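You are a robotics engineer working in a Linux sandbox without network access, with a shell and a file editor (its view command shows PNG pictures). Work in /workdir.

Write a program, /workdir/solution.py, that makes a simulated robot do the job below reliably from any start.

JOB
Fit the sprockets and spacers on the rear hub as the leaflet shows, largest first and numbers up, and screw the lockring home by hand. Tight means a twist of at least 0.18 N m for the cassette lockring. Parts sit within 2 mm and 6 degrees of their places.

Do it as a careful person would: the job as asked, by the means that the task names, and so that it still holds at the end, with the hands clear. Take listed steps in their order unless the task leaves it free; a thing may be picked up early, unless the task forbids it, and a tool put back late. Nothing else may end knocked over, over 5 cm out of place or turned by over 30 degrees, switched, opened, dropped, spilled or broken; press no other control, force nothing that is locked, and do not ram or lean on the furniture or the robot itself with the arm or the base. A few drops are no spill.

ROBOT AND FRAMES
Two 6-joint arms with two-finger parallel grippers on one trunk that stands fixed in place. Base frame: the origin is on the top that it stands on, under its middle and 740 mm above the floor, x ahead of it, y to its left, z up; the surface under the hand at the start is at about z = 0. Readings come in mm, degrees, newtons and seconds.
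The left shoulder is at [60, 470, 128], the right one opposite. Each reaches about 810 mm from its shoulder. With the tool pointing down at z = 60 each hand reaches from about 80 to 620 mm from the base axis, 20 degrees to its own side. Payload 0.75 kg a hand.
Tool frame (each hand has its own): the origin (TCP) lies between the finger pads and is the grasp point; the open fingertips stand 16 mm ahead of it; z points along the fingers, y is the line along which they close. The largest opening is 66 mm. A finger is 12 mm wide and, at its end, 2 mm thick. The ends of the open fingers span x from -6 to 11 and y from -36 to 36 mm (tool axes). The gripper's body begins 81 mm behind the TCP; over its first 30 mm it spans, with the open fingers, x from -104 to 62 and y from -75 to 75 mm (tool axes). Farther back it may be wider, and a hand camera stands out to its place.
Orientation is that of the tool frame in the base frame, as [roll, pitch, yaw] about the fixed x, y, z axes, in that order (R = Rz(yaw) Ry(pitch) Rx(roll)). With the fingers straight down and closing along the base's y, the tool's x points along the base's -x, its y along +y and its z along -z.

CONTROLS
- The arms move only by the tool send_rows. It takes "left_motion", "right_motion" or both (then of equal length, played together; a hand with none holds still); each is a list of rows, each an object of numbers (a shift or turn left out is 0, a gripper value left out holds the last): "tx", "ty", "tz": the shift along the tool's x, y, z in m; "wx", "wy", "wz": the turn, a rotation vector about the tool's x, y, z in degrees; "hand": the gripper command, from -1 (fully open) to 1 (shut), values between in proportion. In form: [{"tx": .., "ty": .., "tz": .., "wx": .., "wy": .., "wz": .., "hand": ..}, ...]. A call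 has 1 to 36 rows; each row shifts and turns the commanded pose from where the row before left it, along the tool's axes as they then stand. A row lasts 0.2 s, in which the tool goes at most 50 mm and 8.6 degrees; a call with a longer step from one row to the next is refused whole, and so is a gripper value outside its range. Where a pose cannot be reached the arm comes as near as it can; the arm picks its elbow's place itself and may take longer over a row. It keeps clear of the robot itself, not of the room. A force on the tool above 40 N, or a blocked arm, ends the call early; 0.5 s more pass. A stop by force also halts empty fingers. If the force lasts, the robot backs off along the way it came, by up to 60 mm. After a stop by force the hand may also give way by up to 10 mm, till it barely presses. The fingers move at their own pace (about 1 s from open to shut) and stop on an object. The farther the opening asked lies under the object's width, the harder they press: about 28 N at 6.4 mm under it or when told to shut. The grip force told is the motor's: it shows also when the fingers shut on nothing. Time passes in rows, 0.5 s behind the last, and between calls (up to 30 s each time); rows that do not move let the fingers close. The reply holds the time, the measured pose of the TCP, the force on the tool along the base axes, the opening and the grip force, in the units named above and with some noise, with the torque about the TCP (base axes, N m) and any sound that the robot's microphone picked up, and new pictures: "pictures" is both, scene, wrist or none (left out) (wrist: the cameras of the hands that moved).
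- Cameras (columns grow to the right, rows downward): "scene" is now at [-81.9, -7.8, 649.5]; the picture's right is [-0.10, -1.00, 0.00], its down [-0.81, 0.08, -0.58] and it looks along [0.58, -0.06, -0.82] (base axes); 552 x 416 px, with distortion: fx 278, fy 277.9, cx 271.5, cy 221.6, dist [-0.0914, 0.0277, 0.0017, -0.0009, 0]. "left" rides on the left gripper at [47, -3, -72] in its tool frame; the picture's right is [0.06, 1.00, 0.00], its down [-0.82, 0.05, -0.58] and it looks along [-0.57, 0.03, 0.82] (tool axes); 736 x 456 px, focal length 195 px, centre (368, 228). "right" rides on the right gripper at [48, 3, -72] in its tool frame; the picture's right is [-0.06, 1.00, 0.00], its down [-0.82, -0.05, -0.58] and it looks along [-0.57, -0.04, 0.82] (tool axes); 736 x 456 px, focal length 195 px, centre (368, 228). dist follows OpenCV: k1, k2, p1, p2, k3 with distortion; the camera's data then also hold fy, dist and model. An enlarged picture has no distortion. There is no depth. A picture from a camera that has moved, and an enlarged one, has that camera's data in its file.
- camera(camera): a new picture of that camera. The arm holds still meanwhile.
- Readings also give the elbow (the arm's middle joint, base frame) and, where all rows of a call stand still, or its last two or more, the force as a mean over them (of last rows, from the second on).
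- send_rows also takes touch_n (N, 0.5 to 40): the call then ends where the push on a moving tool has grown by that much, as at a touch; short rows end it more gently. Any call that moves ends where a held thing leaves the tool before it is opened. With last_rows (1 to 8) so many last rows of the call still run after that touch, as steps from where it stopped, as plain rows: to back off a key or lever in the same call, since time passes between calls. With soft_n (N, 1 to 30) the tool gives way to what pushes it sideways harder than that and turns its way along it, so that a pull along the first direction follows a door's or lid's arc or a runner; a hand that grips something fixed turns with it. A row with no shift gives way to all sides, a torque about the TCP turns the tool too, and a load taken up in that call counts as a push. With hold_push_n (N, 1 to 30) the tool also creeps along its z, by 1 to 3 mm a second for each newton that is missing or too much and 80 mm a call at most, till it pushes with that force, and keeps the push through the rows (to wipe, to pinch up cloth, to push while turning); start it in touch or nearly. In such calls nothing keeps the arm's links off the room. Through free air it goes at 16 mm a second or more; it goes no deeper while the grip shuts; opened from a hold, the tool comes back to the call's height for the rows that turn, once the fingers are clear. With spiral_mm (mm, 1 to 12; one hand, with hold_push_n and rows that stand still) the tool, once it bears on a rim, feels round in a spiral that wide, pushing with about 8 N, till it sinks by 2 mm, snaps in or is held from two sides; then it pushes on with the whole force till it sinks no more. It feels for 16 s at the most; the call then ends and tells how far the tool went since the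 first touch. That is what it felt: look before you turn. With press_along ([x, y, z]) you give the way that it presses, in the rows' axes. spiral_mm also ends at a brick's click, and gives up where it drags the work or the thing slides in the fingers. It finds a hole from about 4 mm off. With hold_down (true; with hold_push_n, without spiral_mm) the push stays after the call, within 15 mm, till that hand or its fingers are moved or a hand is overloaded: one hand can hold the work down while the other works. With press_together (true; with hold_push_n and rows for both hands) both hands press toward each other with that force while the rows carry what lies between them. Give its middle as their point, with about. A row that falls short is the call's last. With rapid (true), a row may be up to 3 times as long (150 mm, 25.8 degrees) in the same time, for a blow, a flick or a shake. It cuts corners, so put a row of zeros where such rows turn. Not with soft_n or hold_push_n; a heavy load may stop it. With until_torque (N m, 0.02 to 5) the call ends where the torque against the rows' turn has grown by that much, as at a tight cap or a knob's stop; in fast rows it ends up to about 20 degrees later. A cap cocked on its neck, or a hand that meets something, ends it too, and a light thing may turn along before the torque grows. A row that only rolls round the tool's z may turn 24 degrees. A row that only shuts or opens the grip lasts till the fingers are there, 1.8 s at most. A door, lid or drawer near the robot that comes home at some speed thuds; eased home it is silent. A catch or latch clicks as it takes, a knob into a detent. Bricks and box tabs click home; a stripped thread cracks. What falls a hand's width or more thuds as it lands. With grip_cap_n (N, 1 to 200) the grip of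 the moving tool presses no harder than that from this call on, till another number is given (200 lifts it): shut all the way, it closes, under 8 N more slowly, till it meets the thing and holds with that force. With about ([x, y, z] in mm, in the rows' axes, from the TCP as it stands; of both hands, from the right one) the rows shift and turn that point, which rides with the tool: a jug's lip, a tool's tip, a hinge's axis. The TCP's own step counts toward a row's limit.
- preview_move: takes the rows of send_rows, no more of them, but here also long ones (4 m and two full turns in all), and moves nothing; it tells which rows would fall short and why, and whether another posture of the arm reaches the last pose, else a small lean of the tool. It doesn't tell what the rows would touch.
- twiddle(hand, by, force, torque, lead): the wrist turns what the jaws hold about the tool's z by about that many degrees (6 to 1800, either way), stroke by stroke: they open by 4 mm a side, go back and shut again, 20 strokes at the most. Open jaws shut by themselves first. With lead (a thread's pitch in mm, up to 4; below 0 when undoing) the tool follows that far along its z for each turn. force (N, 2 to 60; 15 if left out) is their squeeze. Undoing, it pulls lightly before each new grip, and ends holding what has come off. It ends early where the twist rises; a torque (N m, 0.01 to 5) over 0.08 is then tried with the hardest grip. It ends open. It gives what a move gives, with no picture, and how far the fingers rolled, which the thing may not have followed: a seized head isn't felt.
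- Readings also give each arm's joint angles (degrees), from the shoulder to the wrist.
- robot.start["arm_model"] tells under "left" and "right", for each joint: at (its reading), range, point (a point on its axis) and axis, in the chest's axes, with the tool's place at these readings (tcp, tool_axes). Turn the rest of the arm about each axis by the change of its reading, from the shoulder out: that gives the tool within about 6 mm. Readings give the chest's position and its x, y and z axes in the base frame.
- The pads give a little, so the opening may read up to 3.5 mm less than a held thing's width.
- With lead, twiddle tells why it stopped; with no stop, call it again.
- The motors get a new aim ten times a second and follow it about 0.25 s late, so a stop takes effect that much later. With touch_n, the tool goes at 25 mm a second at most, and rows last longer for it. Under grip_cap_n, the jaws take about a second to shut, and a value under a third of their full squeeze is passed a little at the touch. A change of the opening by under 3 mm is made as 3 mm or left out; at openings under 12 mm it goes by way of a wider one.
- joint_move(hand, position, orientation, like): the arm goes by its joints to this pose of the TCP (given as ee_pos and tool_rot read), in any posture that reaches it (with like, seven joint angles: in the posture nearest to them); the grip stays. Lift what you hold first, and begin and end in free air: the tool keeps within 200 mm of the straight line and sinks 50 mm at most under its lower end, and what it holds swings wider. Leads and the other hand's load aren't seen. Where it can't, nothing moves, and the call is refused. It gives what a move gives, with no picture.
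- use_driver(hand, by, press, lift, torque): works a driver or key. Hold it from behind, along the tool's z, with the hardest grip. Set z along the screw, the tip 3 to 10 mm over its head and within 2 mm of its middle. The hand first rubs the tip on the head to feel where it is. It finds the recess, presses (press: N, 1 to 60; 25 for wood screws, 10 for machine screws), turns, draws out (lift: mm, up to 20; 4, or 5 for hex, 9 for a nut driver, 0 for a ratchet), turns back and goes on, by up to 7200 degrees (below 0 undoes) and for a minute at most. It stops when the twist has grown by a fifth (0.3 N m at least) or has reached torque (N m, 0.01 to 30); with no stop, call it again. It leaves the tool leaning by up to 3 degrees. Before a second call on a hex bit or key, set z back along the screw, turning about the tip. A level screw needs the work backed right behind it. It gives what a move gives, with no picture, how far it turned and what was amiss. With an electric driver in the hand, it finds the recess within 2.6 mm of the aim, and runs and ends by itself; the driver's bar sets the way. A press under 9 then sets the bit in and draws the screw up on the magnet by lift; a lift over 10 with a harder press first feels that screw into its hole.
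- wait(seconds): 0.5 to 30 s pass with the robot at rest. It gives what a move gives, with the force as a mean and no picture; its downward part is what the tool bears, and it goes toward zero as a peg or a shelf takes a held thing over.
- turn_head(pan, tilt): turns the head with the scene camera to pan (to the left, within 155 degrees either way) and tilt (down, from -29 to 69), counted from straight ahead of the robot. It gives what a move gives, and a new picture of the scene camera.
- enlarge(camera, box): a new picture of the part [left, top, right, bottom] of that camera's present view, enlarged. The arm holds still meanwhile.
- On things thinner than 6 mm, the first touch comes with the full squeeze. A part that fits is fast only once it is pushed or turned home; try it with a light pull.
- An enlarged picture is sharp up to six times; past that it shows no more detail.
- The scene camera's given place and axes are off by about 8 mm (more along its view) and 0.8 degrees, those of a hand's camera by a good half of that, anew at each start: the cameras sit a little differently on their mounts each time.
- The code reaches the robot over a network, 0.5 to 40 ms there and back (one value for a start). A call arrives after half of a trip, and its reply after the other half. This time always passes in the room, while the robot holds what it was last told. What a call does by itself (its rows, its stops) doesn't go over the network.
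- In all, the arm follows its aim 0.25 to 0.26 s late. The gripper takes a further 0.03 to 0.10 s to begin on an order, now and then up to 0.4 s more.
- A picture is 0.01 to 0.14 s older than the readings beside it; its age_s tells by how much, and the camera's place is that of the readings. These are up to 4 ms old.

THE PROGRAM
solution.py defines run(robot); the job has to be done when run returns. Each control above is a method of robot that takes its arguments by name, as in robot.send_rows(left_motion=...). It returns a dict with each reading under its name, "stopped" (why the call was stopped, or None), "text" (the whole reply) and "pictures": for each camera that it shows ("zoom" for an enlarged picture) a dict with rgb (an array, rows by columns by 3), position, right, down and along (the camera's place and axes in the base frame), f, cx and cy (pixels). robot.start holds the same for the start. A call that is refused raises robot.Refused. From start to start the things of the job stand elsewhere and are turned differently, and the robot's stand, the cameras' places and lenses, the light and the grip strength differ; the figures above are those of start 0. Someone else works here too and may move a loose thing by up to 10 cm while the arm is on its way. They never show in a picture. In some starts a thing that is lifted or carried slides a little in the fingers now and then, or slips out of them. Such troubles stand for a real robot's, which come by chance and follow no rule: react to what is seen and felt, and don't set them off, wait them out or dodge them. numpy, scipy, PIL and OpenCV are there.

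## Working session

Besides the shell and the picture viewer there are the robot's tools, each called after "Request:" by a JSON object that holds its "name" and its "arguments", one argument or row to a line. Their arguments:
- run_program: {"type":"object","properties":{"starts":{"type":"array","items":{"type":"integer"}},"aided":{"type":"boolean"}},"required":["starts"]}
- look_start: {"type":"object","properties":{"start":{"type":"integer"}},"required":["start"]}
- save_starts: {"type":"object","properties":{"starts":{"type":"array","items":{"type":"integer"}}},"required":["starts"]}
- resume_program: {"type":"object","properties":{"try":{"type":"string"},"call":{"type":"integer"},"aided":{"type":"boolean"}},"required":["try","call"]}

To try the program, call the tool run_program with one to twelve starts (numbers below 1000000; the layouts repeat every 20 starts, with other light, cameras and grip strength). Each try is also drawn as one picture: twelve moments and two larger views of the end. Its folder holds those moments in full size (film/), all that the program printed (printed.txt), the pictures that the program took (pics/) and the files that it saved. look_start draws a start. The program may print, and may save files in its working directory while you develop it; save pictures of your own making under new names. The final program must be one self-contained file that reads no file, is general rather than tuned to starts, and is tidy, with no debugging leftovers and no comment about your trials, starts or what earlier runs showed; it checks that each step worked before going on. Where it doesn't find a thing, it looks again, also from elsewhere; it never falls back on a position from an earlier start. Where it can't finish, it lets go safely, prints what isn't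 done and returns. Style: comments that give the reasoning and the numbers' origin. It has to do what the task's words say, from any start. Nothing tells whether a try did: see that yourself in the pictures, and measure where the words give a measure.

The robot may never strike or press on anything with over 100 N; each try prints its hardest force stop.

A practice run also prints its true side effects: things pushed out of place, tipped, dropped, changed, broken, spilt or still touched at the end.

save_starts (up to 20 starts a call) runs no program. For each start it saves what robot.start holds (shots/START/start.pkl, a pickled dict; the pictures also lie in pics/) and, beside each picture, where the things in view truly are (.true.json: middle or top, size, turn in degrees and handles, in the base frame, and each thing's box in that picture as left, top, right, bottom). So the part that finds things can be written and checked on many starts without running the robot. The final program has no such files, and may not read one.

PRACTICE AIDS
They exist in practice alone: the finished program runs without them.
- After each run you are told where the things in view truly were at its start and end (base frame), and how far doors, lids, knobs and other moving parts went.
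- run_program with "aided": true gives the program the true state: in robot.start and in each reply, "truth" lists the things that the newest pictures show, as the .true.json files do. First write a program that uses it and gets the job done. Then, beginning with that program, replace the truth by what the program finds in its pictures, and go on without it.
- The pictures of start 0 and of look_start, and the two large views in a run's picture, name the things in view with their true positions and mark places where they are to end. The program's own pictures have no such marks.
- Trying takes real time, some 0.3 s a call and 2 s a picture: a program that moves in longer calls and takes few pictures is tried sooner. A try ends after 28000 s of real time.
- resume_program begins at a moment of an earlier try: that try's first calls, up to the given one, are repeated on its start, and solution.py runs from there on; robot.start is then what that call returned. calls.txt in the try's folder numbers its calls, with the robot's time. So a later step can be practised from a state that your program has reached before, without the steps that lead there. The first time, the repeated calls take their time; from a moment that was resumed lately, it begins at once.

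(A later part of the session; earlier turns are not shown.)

```bash
cd /workdir && cat src/c_arm.py src/d_models.py
```

```text
# ---------------------------------------------------------------------------
# The arms
# ---------------------------------------------------------------------------

class Trouble(Exception):
    """A step did not work out."""


# A finger in the tool's frame, with y counted from its pad: two convex bodies round it.
FINGER_BODIES = [
    np.array([(9, -1, 17), (-2.5, -1, 17), (9, 3, 17), (-2.5, 3, 17),
              (19, 2, -35), (-21, 2, -35), (19, 26, -35), (-21, 26, -35)]),
    np.array([(x, y, z) for x in (-24, 24) for y in (-8, 47) for z in (-35, -62)])]


def hand_axes(heading, lean, camera_ahead):
    """Tool axes with the fingers leaning by `lean` from straight down toward `heading`.

    They close across the heading.  The camera is on the side that they lean
    toward (it then looks nearly straight down), or on the other.
    """
    down = np.diag([1.0, -1.0, -1.0]) if camera_ahead else np.diag([-1.0, 1.0, -1.0])
    return turn(UP * heading) @ turn([0, -lean, 0]) @ down


def hand_for(opening):
    """The gripper command for an opening in mm."""
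    return float(np.clip(1 - opening / 33.0, -1, 1))


def stride(twist):
    """The length of a step in mm; a row may go 50 mm or 8.6 degrees, so a radian counts as 300."""
    return max(np.linalg.norm(twist[:3]), 300 * np.linalg.norm(twist[3:]))


def eased(rows):
    """Shares of a way, easing in and out, that go no faster than it would in so many even rows."""
    t = np.linspace(0, 1, max(1, int(np.ceil(1.6 * rows))) + 1)[1:]
    return t * t * (3 - 2 * t)


def camera_pose(picture):
    return pose(picture["position"], nearest_rotation([picture[k] for k in ("right", "down", "along")]))


class Arm:
    """One arm: its joints as they read, where the hand then truly is, and its moves.

    The true hand is found by a calibration of 16 numbers: the zero of each joint,
    the camera's seat, and the place and turn of the board against the base.
    """

    JOINTS = [0, 1, 3, 4, 5, 6]  # the third reading belongs to no joint
    DOUBT = np.r_[np.array([1, 1, 1, 3, 3, 4]) * DEG, spread((4, 4, 8), 0.5), [20, 20, 1.5, 0.06]]
    # Friction leaves each moving joint this far behind its command (measured).
    LAG = np.array([0.12, 0.6, 0.28, 0.1, 0.1, 0.06]) * DEG

    def __init__(self, robot, side):
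        self.robot, self.side, self.sign = robot, side, 1 if side == "left" else -1
        start = robot.start
        model = start["arm_model"][side]
        chest = pose(start["chest position"], nearest_rotation(start["chest axes"]))
        self.q0 = np.array(model["at"])[self.JOINTS] * DEG
        self.limits = np.array(model["range"])[self.JOINTS] * DEG
        self.pivots = apply(chest, np.array(model["point"])[self.JOINTS])
        self.axes = np.array(model["axis"])[self.JOINTS] @ chest[:3, :3].T
        self.axes /= np.linalg.norm(self.axes, axis=1, keepdims=True)
        self.tool0 = chest @ pose(model["tcp"], nearest_rotation(model["tool_axes"]))
        self.board = np.eye(4)
        self.calibration = np.zeros(len(self.DOUBT))
        self.bias = np.zeros(3)
        self.take(start)
        self.lens = {key: start["pictures"][side][key] for key in ("f", "cx", "cy")}
        self.lens["size"] = np.array(start["pictures"][side]["rgb"].shape[1::-1])
        self.mount = inverse(self.chain(self.q)[0]) @ camera_pose(start["pictures"][side])
        self.aim = self.q.copy()  # the command, as far as it is known

    # Kinematics

    def chain(self, q):
        """The tool's pose in the base frame, and its Jacobian."""
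        T, axes, pivots = np.eye(4), [], []
        for axis, pivot, angle in zip(self.axes, self.pivots, q - self.q0):
            axes.append(T[:3, :3] @ axis)
            pivots.append(apply(T, pivot))
            R = turn(axis * angle)
            T = T @ pose(pivot - R @ pivot, R)
        T = T @ self.tool0
        return T, np.vstack([np.cross(axes, T[:3, 3] - pivots).T, np.transpose(axes)])

    def tool(self, q=None, calibration=None):
        """The true pose of the tool in the frame of the board."""
        q = self.q if q is None else q
        c = self.calibration if calibration is None else calibration
        return inverse(self.board @ flat_pose(*c[12:])) @ self.chain(q + c[:6])[0]

    def seat(self, calibration=None):
        """The true pose of the camera in the tool's frame."""
        c = self.calibration if calibration is None else calibration
        return nudged(self.mount, c[6:12])

    def solve(self, goal, q, true=True):
        """Joint readings near q that put the tool at `goal`, or None."""
        lever = np.array([1, 1, 1, 200, 200, 200])
        if true:
            goal = self.board @ flat_pose(*self.calibration[12:]) @ goal
        for _ in range(50):
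            T, jacobian = self.chain(q + true * self.calibration[:6])
            miss = lever * np.r_[goal[:3, 3] - T[:3, 3], turn_vector(goal[:3, :3] @ T[:3, :3].T)]
            if np.linalg.norm(miss) < 0.005:
                return q
            jacobian = jacobian * lever[:, None]
            step = np.linalg.solve(jacobian.T @ jacobian + np.eye(6), jacobian.T @ miss)
            q = q + step * min(1.0, 0.3 / np.abs(step).max())
        return None

    def room(self, q):
        """How far the joints are from a limit, a stretched elbow or a straight wrist."""
        if q is None:
            return -np.inf
        return min(np.min(q - self.limits[:, 0]) - 2 * DEG, np.min(self.limits[:, 1] - q) - 2 * DEG,
                   q[2] - 24 * DEG, 158 * DEG - q[2], q[4] - 14 * DEG)

    def posture(self, goal):
        """The elbow-up posture for a pose, or None if there is none."""
        for roll in (0.0, 2.0, -2.0):
            q = self.solve(goal, np.r_[self.q0[0], 0.0, 80 * DEG, 0.0, 80 * DEG, roll])
            if q is not None:
                q[5] = wrapped(q[5])
                return q if self.room(q) > 0 else None
        return None

    def reconcile(self, pairs):
        """Find the camera's told seat, and the constant by which the told tool and camera disagree."""
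        rows = np.vstack([np.c_[tool[:3, :3], np.eye(3)] for tool, _ in pairs] + [0.1 * np.eye(6)[3:]])
        shifts = np.concatenate([camera[:3, 3] - tool[:3, 3] for tool, camera in pairs] + [np.zeros(3)])
        place, self.bias = np.linalg.lstsq(rows, shifts, rcond=None)[0].reshape(2, 3)
        self.mount = pose(place, nearest_rotation(sum(camera[:3, :3].T @ tool[:3, :3] for tool, camera in pairs)))

    def calibrate(self, sights):
        """Fit the calibration to the camera's sights of the board.  Returns how far each is missed."""
        def misses(c):
            rows = [c / self.DOUBT]
            for q, camera, root in sights:
                rows.append(root @ twist_between(np.eye(4), self.tool(q, c) @ self.seat(c) @ inverse(camera)))
            return np.concatenate(rows)
        result = least_squares(misses, self.calibration, x_scale=self.DOUBT, max_nfev=12)
        self.calibration = result.x
        return np.linalg.norm(result.fun[len(self.DOUBT):].reshape(-1, 6), axis=1)

    # Readings and pictures

    def take(self, reply):
        side = self.side
        axes = Rotation.from_euler("xyz", reply[side + "_tool_rot"], degrees=True).as_matrix()
        q = np.array(reply[side + "_joint angles"])[self.JOINTS] * DEG
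        self.reading = pose(reply[side + "_ee_pos"], axes)
        exact = self.solve(pose(self.bias) @ self.reading, q, true=False)
        self.q = q if exact is None else exact  # the pose is told more finely than the joints
        self.opening = reply[side + "_opening"]
        self.force = np.array(reply[side + "_force"])
        self.reply = reply

    def view(self, picture):
        self.q = self.joints_for(picture, self.q)
        return self.view_from(picture, self.q, self.opening)

    def joints_for(self, picture, near):
        q = self.solve(camera_pose(picture) @ inverse(self.mount), near, true=False)
        return near if q is None else q

    def view_from(self, picture, q, opening):
        view = View(picture, self.tool(q) @ self.seat())
        for side in (-1, 1):
            for body in FINGER_BODIES:
                view.hide(apply(self.tool(q), (body + [0, opening / 2, 0]) * [1, side, 1]))
        return view

    def look_at(self, point, radius):
        """An enlarged picture of a ball round a point."""
        lens, size = self.lens, self.lens["size"]
        x, y, z = apply(inverse(self.tool() @ self.seat()), point)
        if z < 20:
            raise Trouble("the %s camera faces away from what it should see" % self.side)
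        centre = np.array([lens["cx"], lens["cy"]]) + lens["f"] * np.array([x, y]) / z
        # Past six times an enlargement shows no more.
        half = size / 2 * np.clip(2 * radius * lens["f"] * np.linalg.norm([x, y, z]) / z ** 2 / size[1], 1 / 6, 1)
        centre = np.clip(centre, half, size - half)
        box = [int(round(v)) for v in np.r_[centre - half, centre + half]]
        return self.view(self.robot.enlarge(camera=self.side, box=box)["pictures"]["zoom"])

    # Moves

    def send(self, aims, hand=None, rest=2, **options):
        """Command these joint values, a row each, and rest.  Returns why it stopped, or None."""
        rows, before = [], self.chain(self.aim)[0]
        for self.aim in aims:
            after = self.chain(self.aim)[0]
            step = twist_between(before, after) / [1000, 1000, 1000, DEG, DEG, DEG]
            rows.append(dict(zip(("tx", "ty", "tz", "wx", "wy", "wz"), map(float, step))))
            before = after
        rows += [{} for _ in range(rest)]
        if hand is not None:
            rows[0]["hand"] = hand
        for first in range(0, len(rows), 36):
            self.take(self.robot.send_rows(**{self.side + "_motion": rows[first:first + 36]}, **options))
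            if self.reply["stopped"]:
                self.aim = self.q.copy()
                return self.reply["stopped"]
        if np.linalg.norm(twist_between(before, self.chain(self.q)[0])[:3]) > 35:
            self.aim = self.q.copy()
            return "it fell short"
        return None

    def follow(self, path, **options):
        """Take the joints through a path, leading each by its lag."""
        start, aims = self.q, []
        lead = np.clip(self.aim - self.q, -self.LAG, self.LAG)
        for before, q in zip([start] + path, path):
            lead = np.clip(lead + 4 * (q - before), -self.LAG, self.LAG)
            aims.append(q + lead)
        stopped = self.send(aims, **options)
        if stopped:
            raise Trouble("the %s arm was stopped: %s" % (self.side, stopped))
        return lead

    def path(self, poses):
        """The joint values for each of a row of poses."""
        path = [self.q]
        for goal in poses:
            path.append(self.solve(goal, path[-1]))
            if self.room(path[-1]) < -1 * DEG:
                raise Trouble("the %s arm cannot reach that far" % self.side)
        return path[1:]

    def line(self, goal, speed):
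        """The joint path of a straight move; `speed` in mm a row."""
        start = self.tool()
        twist = twist_between(start, goal)
        return self.path([nudged(start, twist * share) for share in eased(stride(twist) / speed)])

    def swing(self, goal, speed=40.0):
        """The path straight through joint space to the joint values `goal`."""
        poses = [self.chain(q)[0] for q in np.linspace(self.q, goal, 11)]
        length = 10 * max(stride(twist_between(a, b)) for a, b in zip(poses, poses[1:]))
        return [self.q + (goal - self.q) * share for share in eased(length / speed)]

    def go(self, path, **options):
        """A move through free air, which also tells how the command lies against the readings."""
        lead = self.follow(path, **options)
        self.aim = self.aim + 0.7 * (self.q + lead - self.aim)

    def move(self, goal, speed=30.0, **options):
        self.go(self.line(goal, speed), **options)

    def through(self, poses):
        """Command a row for each pose, whether or not the hand can follow: it gives by about 1.5 N a mm."""
        self.follow(self.path(poses))

    def grip(self, opening):
        """Ask for an opening in mm; the fingers take a second from open to shut."""
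        self.send([], hand=hand_for(opening), rest=4 + int(abs(opening - self.opening) / 13))

    def relax(self):
        """Take back the command to where the hand is, so that it does not spring on when it lets go."""
        self.send([self.q])

    def roll(self, degrees, pace, **options):
        """Turn the wrist alone, `pace` degrees a row."""
        shares = np.linspace(0, 1, int(np.ceil(abs(degrees) / pace)) + 1)[1:]
        return self.send([self.aim + np.eye(6)[5] * degrees * DEG * share for share in shares], **options)

# ---------------------------------------------------------------------------
# The work board and the parts, measured in enlarged pictures.  The board's frame
# has its origin under the board's middle, on the table, with x away from the robot.
# ---------------------------------------------------------------------------

BOARD_TOP = 30.0
BOARD_HALF = (130.0, 270.0)
PEG_TOP = 52.0
RIB_TOP = 48.0  # the parts rest on ribs round the pegs
PEGS = [(45, 175), (-80, 89), (60, -215), (-80, 157), (-65, -115), (-80, 225), (55, -110), (-65, -210)]
HUB_PLACE = (30.0, 0.0)
HUB_TOP = 153.0
SPLINE_PITCH = 40 * DEG

MAT = polygon(rectangle(129.6, 269.6) + (0.3, 0), BOARD_TOP, 5, 5, tint=blueness)
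FRAME = polygon(rectangle(49.15, 59.15) + HUB_PLACE, 37.8, 4, 3, tint=lambda rgb: -blueness(rgb))
ROUGH_BOARD = [polygon(rectangle(*BOARD_HALF), BOARD_TOP, 18, 5, tint=blueness),
               merged([circle(13.9, PEG_TOP, 7, peg, tint=woodiness) for peg in PEGS[1:]])]


def teeth(count, z, wall):
    """A sprocket's outline, for a 12.7 mm chain, with a gap toward -y."""
    tip = 6.35 / np.sin(np.pi / count) + 1.7

    def outline(u):
        depth = np.interp(np.abs(u - np.round(u)), [0, .06, .12, .18, .25, .32, .38, .44, .5],
                          [5.16, 4.97, 4.57, 3.62, 2.18, 0.93, 0.05, 0, 0])
        return np.c_[polar(tip - depth, (u / count - 0.25) * 2 * np.pi), z + 0 * u]
    u = np.add.outer(np.arange(count), [-.45, -.3, -.2, -.09, 0, .09, .2, .3, .45]).ravel()
    return Edges(outline(u), outline(u + 0.015) - outline(u - 0.015), wall=wall)


def bore(z):
    """The splined bore: nine notches, one toward -y."""
    points, along = [], []
    for notch in np.arange(9) * SPLINE_PITCH - np.pi / 2:
        for radius, degrees in ((17.44, -5), (17.44, 0), (17.44, 5), (16.25, 15), (16.25, 20), (16.25, 25)):
            points.append(polar(radius, notch + degrees * DEG))
            along.append(polar(1, notch + (degrees - 90) * DEG))
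        for side in (-1, 1):
            points.append(polar(16.9, notch + side * 10.1 * DEG))
            along.append(polar(side, notch + side * 10.1 * DEG))
    flat = np.zeros(len(points))
    return Edges(np.c_[points, flat + z], np.c_[along, flat])


def hexagon(apothem, z):
    return polygon(polar(apothem / np.cos(30 * DEG), (np.arange(6) * 60 - 90) * DEG), z, 0.8, 0.8)


# The axle's nut in the recess of the hub, from the middle of the hub's top.  It shows through a held ring.
NUT = [hexagon(5.65, -2.0), hexagon(6.52, -2.7)]


def find_board(picture):
    """How well the head's camera shows a blue board, and its pose in the base frame, to about 15 mm."""
    cell, distortion = 4.0, picture["dist"]
    x, y = np.meshgrid(np.arange(-100, 800, cell), np.arange(-600, 600, cell), indexing="ij")
    seen = apply(inverse(camera_pose(picture)), np.dstack([x, y, BOARD_TOP + 0 * x]))
    flat = seen[..., :2] / np.maximum(seen[..., 2:], 1.0)
    square = np.minimum(np.sum(flat ** 2, -1, keepdims=True), 2.0)
    view = View(picture, np.eye(4))
    pixels = view.centre + view.focal * flat * (1 + distortion[0] * square + distortion[1] * square ** 2)
    rgb = view.colour(pixels)
    lit = view.shows(pixels) & (rgb.mean(-1) > 35)  # the black arms tell nothing either way
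    blue = np.where(lit, np.where(blueness(rgb) > 0.3, 1.0, -1.0), 0.0).astype(np.float32)
    best = (0.0, None)
    u, v = np.meshgrid(*[np.arange(-85, 86) * cell] * 2, indexing="ij")
    for yaw in np.arange(-30, 31, 2) * DEG:
        beyond = np.maximum(np.abs(u * np.cos(yaw) + v * np.sin(yaw)) - BOARD_HALF[0],
                            np.abs(v * np.cos(yaw) - u * np.sin(yaw)) - BOARD_HALF[1])
        band = (-np.sign(beyond) * (np.abs(beyond) < 24)).astype(np.float32)
        merit = cv2.filter2D(blue, -1, band, borderType=cv2.BORDER_CONSTANT) / np.abs(band).sum()
        at = np.unravel_index(merit.argmax(), merit.shape)
        if merit[at] > best[0]:
            best = (merit[at], flat_pose(x[at], y[at], 0, yaw))
    return best


def fit_board(view, search):
    """Fit the mat and the vise's frame, first trying turns of the camera up to `search` degrees."""
    eye = view.camera[:3, 3]
    far = np.sum(np.cross(FRAME.along, UP) * (eye - FRAME.points), 1) < 0  # the near sides show their foot
    shape = [MAT, Edges(FRAME.points[far], FRAME.along[far], FRAME.tint)]
    view.hide([(HUB_PLACE[0] + x, HUB_PLACE[1] + y, z) for x in (-32, 32) for y in (-32, 32) for z in (40, HUB_TOP)])
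    if not search:
        return Fit([(view, shape)], np.eye(4), spread(40, 10), (2, 1, 1))
    steps = np.arange(-search, search + 0.1, 2) * DEG
    poses = np.array([view.camera @ pose((0, 0, z), turn((a, b, c))) @ inverse(view.camera)
                      for z in (-12, 0, 12) for a in steps for b in steps for c in steps])
    starts = poses[np.argsort(-view.score(ROUGH_BOARD, poses, 4.0))[:4]]
    fits = [Fit([(view, shape)], np.eye(4), spread(40, 10), (10, 6, 3, 1, 1), start) for start in starts]
    return max(fits, key=lambda fit: fit.found)
```

```bash
cd /workdir && cat src/e_cal.py src/f_parts.py
```

```text
# ---------------------------------------------------------------------------
# Getting about, and calibrating a hand against the board
# ---------------------------------------------------------------------------

TIP = 16.0  # the fingertips stand this far ahead of the tool's origin
TRAVEL_HEIGHT = HUB_TOP + 27  # of the fingertips: clears the hub with a part in hand and a sagging arm


def tips_at(place, axes):
    """The tool pose that puts the point between the fingertips at `place`."""
    return pose(np.asarray(place, float) - TIP * axes[:, 2], axes)


def tips_of(tool):
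    return apply(tool, (0, 0, TIP))


def aloft(tool):
    return raised(tool, max(0.0, TRAVEL_HEIGHT - tips_of(tool)[2]))


def azimuth(arm, place):
    """The direction from the arm's shoulder to a place."""
    x, y = np.asarray(place[:2]) - apply(inverse(arm.board), arm.pivots[0])[:2]
    return np.arctan2(y, x)


def rise(arm):
    if tips_of(arm.tool())[2] < TRAVEL_HEIGHT - 8:
        arm.move(aloft(arm.tool()))


def travel(arm, goal, **options):
    """Go to a pose: straight if it is close by, else up, over everything and down."""
    twist = twist_between(arm.tool(), goal)
    if np.linalg.norm(twist[:3]) > 45 or np.linalg.norm(twist[3:]) > 20 * DEG:
        q = arm.posture(aloft(goal))
        if q is None:
            raise Trouble("the %s arm cannot reach that far" % arm.side)
        rise(arm)
        arm.go(arm.swing(q), **options)
    arm.move(goal, **options)


def settle(arm, goal, across, height, speed=30.0, tries=4):
    """Move again until the fingertips are within so many mm: the joints stick and slip."""
    for _ in range(tries):
        arm.move(goal, speed)
        miss = tips_of(arm.tool()) - tips_of(goal)
        if np.linalg.norm(miss[:2]) < across and abs(miss[2]) < height:
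            return


def park(arm, camera_ahead=True):
    """Put the hand to its own side, high up and out of the other's way."""
    axes = hand_axes(-0.1 * arm.sign, 0.35, camera_ahead)
    rise(arm)
    arm.go(arm.swing(arm.posture(inverse(arm.board) @ pose((270, 280 * arm.sign, 230), axes))))


def heading_for(arm, goals, preferred):
    """The heading near the preferred one that keeps the joints well off their limits at all `goals`."""
    def merit(heading):
        postures = [arm.posture(goal) for goal in goals(heading)]
        room = min(arm.room(q) for q in postures)
        if room < 0:
            return -np.inf
        return min(room, 8 * DEG) - 0.2 * abs(heading - preferred)
    for span in (40, 176):
        best = max(preferred + np.arange(-span, span + 1, 8) * DEG, key=merit)
        if merit(best) > -np.inf:
            return best
    raise Trouble("the %s arm finds no posture" % arm.side)


# Where the left hand looks at the board from (mirrored for the right): the place of the
# fingertips, heading, lean, camera ahead.  They vary every joint over its working range.
STATIONS = [(-70, 120, 230, 10, 0, False), (-90, 170, 140, 60, -15, False), (-60, 110, 200, -60, 5, False),
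            (-50, 40, 200, 0, 25, False), (-20, 40, 200, 30, 30, True), (-40, 170, 130, 40, 20, True),
            (20, 170, 140, 70, 0, True)]


def sight(arm, shot, search):
    """What a picture tells of the camera's pose against the board."""
    view = arm.view_from(*shot)
    fit = fit_board(view, search)
    log('   station share %.2f found %d' % (fit.share, fit.found))  # dbg
    return shot[1], inverse(fit.pose) @ view.camera, fit.root


def calibrate(arm):
    """Look at the board from several postures until the hand's true place is known.  True if it is."""
    shots, pairs, sights = [], [], []
    arm.calibration = np.zeros_like(arm.calibration)
    for x, y, z, heading, lean, camera_ahead in STATIONS:
        place = (x, y * arm.sign, z)
        axes = hand_axes(azimuth(arm, place) + arm.sign * heading * DEG, lean * DEG, camera_ahead)
        q = arm.posture(tips_at(place, axes))
        if q is None:
            continue
        arm.go(arm.swing(q))
        picture = arm.robot.camera(camera=arm.side)["pictures"][arm.side]
        pairs.append((arm.reading, camera_pose(picture)))
        shots.append((picture, arm.joints_for(picture, arm.q), arm.opening))
        # The hand starts up to 6 degrees off; each picture narrows that down.
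        sights.append(sight(arm, shots[-1], (8, 6, 4, 4, 2, 2, 2)[len(sights)]))
        arm.calibrate(sights)
    arm.reconcile(pairs)
    shots = [(picture, arm.joints_for(picture, q), opening) for picture, q, opening in shots]
    arm.calibrate([(shot[1], *seen[1:]) for shot, seen in zip(shots, sights)])
    # Fit all pictures again, from where the calibration now puts them.
    misses = arm.calibrate([sight(arm, shot, 0) for shot in shots])
    log(arm.side, 'calibrated', misses)  # dbg
    # Right fits agree to within some 6 standard deviations; a wrong edge is off by tens.
    return len(misses) >= 5 and misses.max() < 15


# ---------------------------------------------------------------------------
# The parts and the ways to hold them
# ---------------------------------------------------------------------------

class Grip:
    """A way to take a ring.

    The tool's point `pad` (x, z) goes to the ring's point `hold` (along the hand's heading,
    across it, up); by default that is the fingertips' lowest corner.  The shut fingers then
    stand `width` apart.  `deepest` is how much lower than that they may safely sit.
    """

    def __init__(self, hold, width, lean, camera_ahead=True, pad=None, deepest=2.5, wedged=False):
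        x, z = pad or (-1.7 if camera_ahead else 8.3, TIP)
        self.pad = np.array([x, 0, z])
        self.tool = pose(hold, hand_axes(0, lean * DEG, camera_ahead)) @ pose(-self.pad)
        self.width, self.deepest, self.wedged = width, deepest, wedged
        self.side = np.sign(hold[1])
        self.open = min(width + 11, 66)

    def at(self, ring, heading, ahead=0.0, above=0.0):
        """The tool's pose at a ring, or so far ahead of and above that."""
        return ring @ flat_pose(0, 0, 0, heading - yaw_of(ring)) @ flat_pose(ahead, 0, above) @ self.tool


class Hold:
    """A ring in the fingers; `ring` is its pose in the tool's frame."""

    def __init__(self, grip, ring, heading):
        self.grip, self.bearing = grip, heading - yaw_of(ring)
        self.ring = self.meant = inverse(grip.at(ring, heading)) @ ring
        # A ring goes over a post tilted.  Held by its wall, it has that side high, so that
        # pressing down levels it; held across, it has the side away from the hand high.
        self.way = flat_pose(0, 0, 0, self.bearing + grip.side * 90 * DEG * WAY)

    def over(self, post, ahead, across, above, tilt):
        """The tool pose that holds the ring so far from a post's top; `ahead` is toward its high side."""
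        ring = post @ self.way @ pose((ahead, across, above), turn((0, -tilt * DEG, 0))) @ inverse(self.way)
        return ring @ inverse(self.ring)

    def against(self, post, tool):
        """The ring's pose against a post, in those same directions."""
        return inverse(post @ self.way) @ tool @ self.ring @ self.way


WAY = 1


class Part:
    """A ring-shaped part; its origin is the middle of its underside.

    `shape` holds its edges, outline first, and `rough` circles that fit it at any turn.
    `home` is where it is laid out and `seat` the height at which it belongs on the hub.
    """

    def __init__(self, name, shape, rough, radius, thickness, home, seat, grip, teeth=0):
        self.name, self.shape, self.rough, self.teeth = name, shape, rough, teeth
        self.radius, self.reach, self.thickness, self.seat, self.grip = radius, radius, thickness, seat, grip
        self.home = self.pose = flat_pose(*home)
        self.side = "left" if home[1] >= 0 else "right"
        self.hold = None

    def post(self, place, turned):
        """The pose for it at a place.  Sprockets are laid out in line with the hub's
        splines and keep that turn; a plain ring may take any."""
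        return flat_pose(*place, 0.0 if self.teeth else turned)

    def stray_grips(self):
        """Grips that work on the bare mat: one finger in the bore and one outside."""
        wall = self.radius - BORE
        low = max(self.thickness - 5, -1)
        return [Grip((lean / 9 - 5, side * (BORE + wall / 2), low), wall - 1, lean, camera_ahead)
                for lean in (3, 18, 33) for side in (-1, 1) for camera_ahead in (True, False)]


BORE = 16.8


def sprocket(name, count, thickness, peg, seat, grip):
    radius = 6.35 / np.sin(np.pi / count)
    rough = [circle(radius - 0.9, thickness, 24, tint=greyness), circle(radius - 0.9, thickness, 24),
             circle(BORE, thickness, 12, hole=True, tint=greyness), circle(BORE, thickness, 12, hole=True)]
    return Part(name, [teeth(count, thickness, 2), bore(thickness)], rough, radius + 0.4, thickness,
                (*peg, RIB_TOP), seat, grip, count)


def cluster(peg, seat):
    # The three joined sprockets are too wide for the hand and are taken by their wall, the
    # inner finger 5 mm down the bore.  That leaves 7 mm of the bore free for the hub.
    part = sprocket("sprocket cluster", 21, 12.2, peg, seat, Grip((-4.8, 29.3, 7.4), 27.5, 8))
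    part.shape = [teeth(28, 2.2, 2.2), teeth(21, 12.2, 0), bore(12.2)]
    part.rough.append(circle(55.8, 2.2, 24, tint=greyness))
    part.reach = 59
    return part


def spacer(number, peg, seat):
    shape = [circle(20.85, 2.8, 72, tint=redness, wall=2.8), circle(17.6, 2.8, 72, hole=True, tint=redness, wall=2.8)]
    rough = [circle(22.5, 2.8, 24, tint=redness), circle(16.0, 2.8, 24, hole=True, tint=redness)]
    return Part(number + " spacer", shape, rough, 20.85, 2.8, (*peg, RIB_TOP), seat, Grip((-1.5, 0, -2.5), 40.4, 24))


def lockring():
    shape = [circle(19.6, 13.4, 60), circle(10.5, 13.5, 48, hole=True)]
    rough = [circle(19.6, 13.4, 24, tint=goldness), circle(10.5, 13.4, 16, hole=True)]
    # Upright and on the axis of the wrist, which turns it.
    part = Part("lockring", shape, rough, 19.6, 13.5, (-82, 0, BOARD_TOP), 147, Grip((0, 0, 10), 37.6, 0, False, (0, TIP)))
    part.stray_grips = lambda: [Grip((lean / 9 - 5, 0, 8), 37.6, lean, camera_ahead)
                                for lean in (3, 18, 33) for camera_ahead in (True, False)]
    return part


def cassette():
    """The parts in the leaflet's order.  The hand leans so that its camera looks down on them."""
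    # The 17-tooth is 70 mm across, 4 more than the hand opens.  The open fingers reach past its
    # middle and are drawn back until it wedges between their rear edges.
    wedge = Grip((4.5, 0, -1.5), 65, 35, pad=(-8.4, -3), deepest=3.5, wedged=True)
    return [cluster(PEGS[0], 122),
            spacer("first", PEGS[1], 134),
            sprocket("17-tooth sprocket", 17, 2, PEGS[2], 137, wedge),
            spacer("second", PEGS[3], 139),
            sprocket("15-tooth sprocket", 15, 2, PEGS[4], 142, Grip((-1.5, 0, -3), 61.7, 28)),
            spacer("third", PEGS[5], 144),
            sprocket("13-tooth sprocket", 13, 2, PEGS[6], 147, Grip((-1.5, 0, -2.5), 53.8, 28)),
            # The fingertips must stay above the collar's foot, or they stand on the 13-tooth.
            sprocket("collared sprocket", 11, 5, PEGS[7], 149, Grip((-1.5, 0, 0.5), 45.8, 28, deepest=1.3)),
            lockring()]


class Relief:
    """How high the board and the things on it stand, on a grid of millimetres, with 2 to spare."""

    def __init__(self, parts):
        discs = [(HUB_PLACE, 30, 116), (HUB_PLACE, 17.5, HUB_TOP)]  # the flanges and the splines
        for peg in PEGS:
            discs += [(peg, 22, RIB_TOP), (peg, 15, PEG_TOP)]
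        for part in parts:
            x, y, z = part.pose[:3, 3]
            discs += [((x, y), part.reach, z + min(part.thickness, 7.2)), ((x, y), part.radius, z + part.thickness)]
        x, y = np.ogrid[-500:500, -500:500]
        self.tops = np.where(x > 200, 265.0, 0.0) + 0 * y  # the leaflet stands behind the board
        for (u, v), half, top in (((0, 0), BOARD_HALF, BOARD_TOP), (HUB_PLACE, (51, 61), 38), (HUB_PLACE, (42, 52), 48)):
            self.tops = np.maximum(self.tops, top * ((np.abs(x - u) < half[0]) & (np.abs(y - v) < half[1])))
        for (u, v), radius, top in discs:
            self.tops = np.maximum(self.tops, top * (np.hypot(x - u, y - v) < radius + 2))

    def under(self, points):
        cells = np.clip(np.rint(points[..., :2]).astype(int) + 500, 0, 999)
        return self.tops[cells[..., 0], cells[..., 1]]

    def clearance(self, tool, opening):
        """How far the hand stays clear.  Its tips may touch; farther up it should keep some way off."""
        sections = [(16, (-2, 8.5), (0, 3)), (0, (-7.5, 12), (0, 9)), (-18, (-14, 0, 15), (0, 17)),
                    (-35, (-21, 0, 19), (0, 26)), (-60, (-24, 0, 24), (0, 24, 47))]
        fingers = [(x, side * (opening / 2 + y), z) for z, xs, ys in sections for x in xs for y in ys for side in (-1, 1)]
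        body = [(x, y, -81) for x in np.linspace(-104, 62, 13) for y in np.linspace(-75, 75, 11)]
        camera = [(x, y, -60) for x in (40, 58, 75) for y in (-20, 0, 20)]
        hand = np.array(fingers + body + camera)
        points = apply(tool, hand)
        return np.min(points[:, 2] - self.under(points) - np.clip(0.15 * (TIP - hand[:, 2]), 0, 8) + 3)
```

```bash
cd /workdir && cat src/g_see.py
```

```text
# ---------------------------------------------------------------------------
# Seeing the parts.  A right fit finds 50 to 95 % of its edge points, a wrong one under 40.
# ---------------------------------------------------------------------------

REACHES = (3, 2, 1.2, 0.7, 0.4, 0.4)


def apart(A, B):
    """The level distance between two poses, or between a stack of poses and one."""
    return np.linalg.norm(A[..., :2, 3] - B[:2, 3], axis=-1)


def likeliest(view, shape, poses, slack, count=1):
    """The poses that score best, with a slack in mm."""
    pixels = max(1.0, slack * view.scale(poses[len(poses) // 2, :3, 3]))
    return poses[np.argsort(-view.score(shape, poses, pixels))[:count]]


def scattered(centre, doubt, count):
    """Motions that scatter a thing at random round the pose `centre`."""
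    twists = np.random.default_rng(0).normal(size=(count, 6)) * doubt
    poses = np.tile(np.eye(4), (count, 1, 1))
    poses[:, :3, :3], poses[:, :3, 3] = Rotation.from_rotvec(twists[:, 3:]).as_matrix(), twists[:, :3]
    return centre @ poses @ inverse(centre)


def best_of(fits):
    return max(fits, key=lambda fit: fit.found)


def see_hub(view, hub):
    """The hub's place, if its nut shows: the vise slides by a millimetre or so in its frame."""
    shifts = np.arange(-2.4, 2.5, 0.3)
    start, = likeliest(view, NUT, np.array([flat_pose(x, y, 0) @ hub for x in shifts for y in shifts]), 0.0)
    fit = Fit([(view, NUT)], start, spread((0.5, 0.5, 0.1), (0.01, 0.01, 1)), (0.4, 0.3))
    note(view, NUT, fit, 'hub')  # dbg
    return flat_pose(*fit.pose[:2, 3], HUB_TOP) if fit.share > 0.35 else hub


def see_at_home(view, part):
    """Fit a part that lies level in its place, give or take its play on the peg."""
    shifts = np.arange(-4, 4.1)
    turns = yaw_of(part.pose) + np.arange(-9, 10, 3) * DEG if part.teeth else (0.0,)
    poses = np.array([part.home @ flat_pose(x, y, 0, a) for x in shifts for y in shifts for a in turns])
    start, = likeliest(view, part.shape, poses, 0.6)
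    return Fit([(view, part.shape)], start, spread((3, 3, 0.7), (0.5, 0.5, 5)), REACHES[2:])


def see_on_hub(view, part, hub):
    """Fit a part that sits level on the hub, at any height.  The hub fills the bore, so that is left out."""
    shape = part.shape if part.name == "lockring" else part.shape[:-1]
    poses = np.array([flat_pose(*hub[:2, 3], z) for z in np.arange(part.seat - 1, HUB_TOP + 2)])
    return best_of(Fit([(view, shape)], start, spread((1, 1, 3), 3), REACHES[2:])
                   for start in likeliest(view, shape, poses, 0.3, 3))


def see_in_hand(view, part, guess, pad):
    """Fit a held part, which may have slid, or swung about the finger pads."""
    def fit_from(start):
        return Fit([(view, part.shape)], start, spread(3, 6), REACHES)
    near = fit_from(guess)
    if near.share > 0.7:
        return near
    starts = list(likeliest(view, part.shape, scattered(pad, spread((2, 1, 2), (6, 8, 3)), 4000) @ guess, 0.8, 5))
    if part.teeth:
        starts += [guess @ flat_pose(0, 0, 0, a * DEG) for a in (-16, -12, -8, -4, 4, 8, 12, 16)]
    other = best_of(map(fit_from, starts))
    # A ring looks much the same at the mirrored tilt, so another pose must be clearly better.
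    return other if other.found > 1.2 * near.found else near


def see_anyhow(view, part, poses):
    """Fit a part at any tilt and turn, from the likeliest of many rough poses."""
    def fit_from(start, shape):
        return Fit([(view, shape)], start, spread(5, 10), REACHES)
    fits = []
    for start in likeliest(view, part.rough, poses, 3.2, 8):
        start = Fit([(view, part.rough if part.teeth else part.shape)], start, spread(6, 12), (5, 4, 3)).pose
        if part.teeth:
            turns = np.array([flat_pose(0, 0, 0, a * DEG) for a in np.arange(0, 54, 1.5)])
            start, = likeliest(view, part.shape[:-1], start @ turns, 1.0)
        fits.append(fit_from(start, part.shape))
    fit = best_of(fits)
    if part.teeth:
        # The teeth fit at every pitch; the nine notches of the bore tell which is right.
        turns = np.array([flat_pose(0, 0, 0, k * 2 * np.pi / part.teeth) for k in range(part.teeth)])
        fits = [fit_from(start, part.shape) for start in likeliest(view, part.shape, fit.pose @ turns, 0.3, 6)]
        # Where the pattern repeats, the part has most likely turned least.
        fit = max(fits, key=lambda fit: fit.found - 2 * abs(wrapped(yaw_of(fit.pose) - yaw_of(part.pose))))
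    return fit


def resting_poses(part, place, relief):
    """Poses in which a part may have come to rest round a place: flat, or leaning on something."""
    shifts = np.arange(-126, 127, 3.0)
    places = np.stack(np.meshgrid(shifts, shifts, 0.0), -1).reshape(-1, 3) + np.r_[place, 0]
    underside = np.vstack([circle(part.reach - 3, 0, 12).points, circle(BORE + 2, 0, 8).points])
    tilts = [(0, 0)] + [(tilt, way) for tilt in (12, 25, 40) for way in range(0, 360, 45)]
    stacks = []
    for tilt, way in tilts:
        poses = np.tile(pose(axes=turn(np.r_[polar(tilt * DEG, way * DEG), 0])), (len(places), 1, 1))
        points = apply(poses[0], underside)
        poses[:, :3, 3] = places
        poses[:, 2, 3] = np.max(relief.under(places[:, None] + points) - points[:, 2], 1)
        stacks.append(poses)
    # It may also have slid on along the mat, under the rim of another part.
    under = stacks[0].copy()
    under[:, 2, 3] = np.minimum(under[:, 2, 3], BOARD_TOP)
    return stacks + [under]
```

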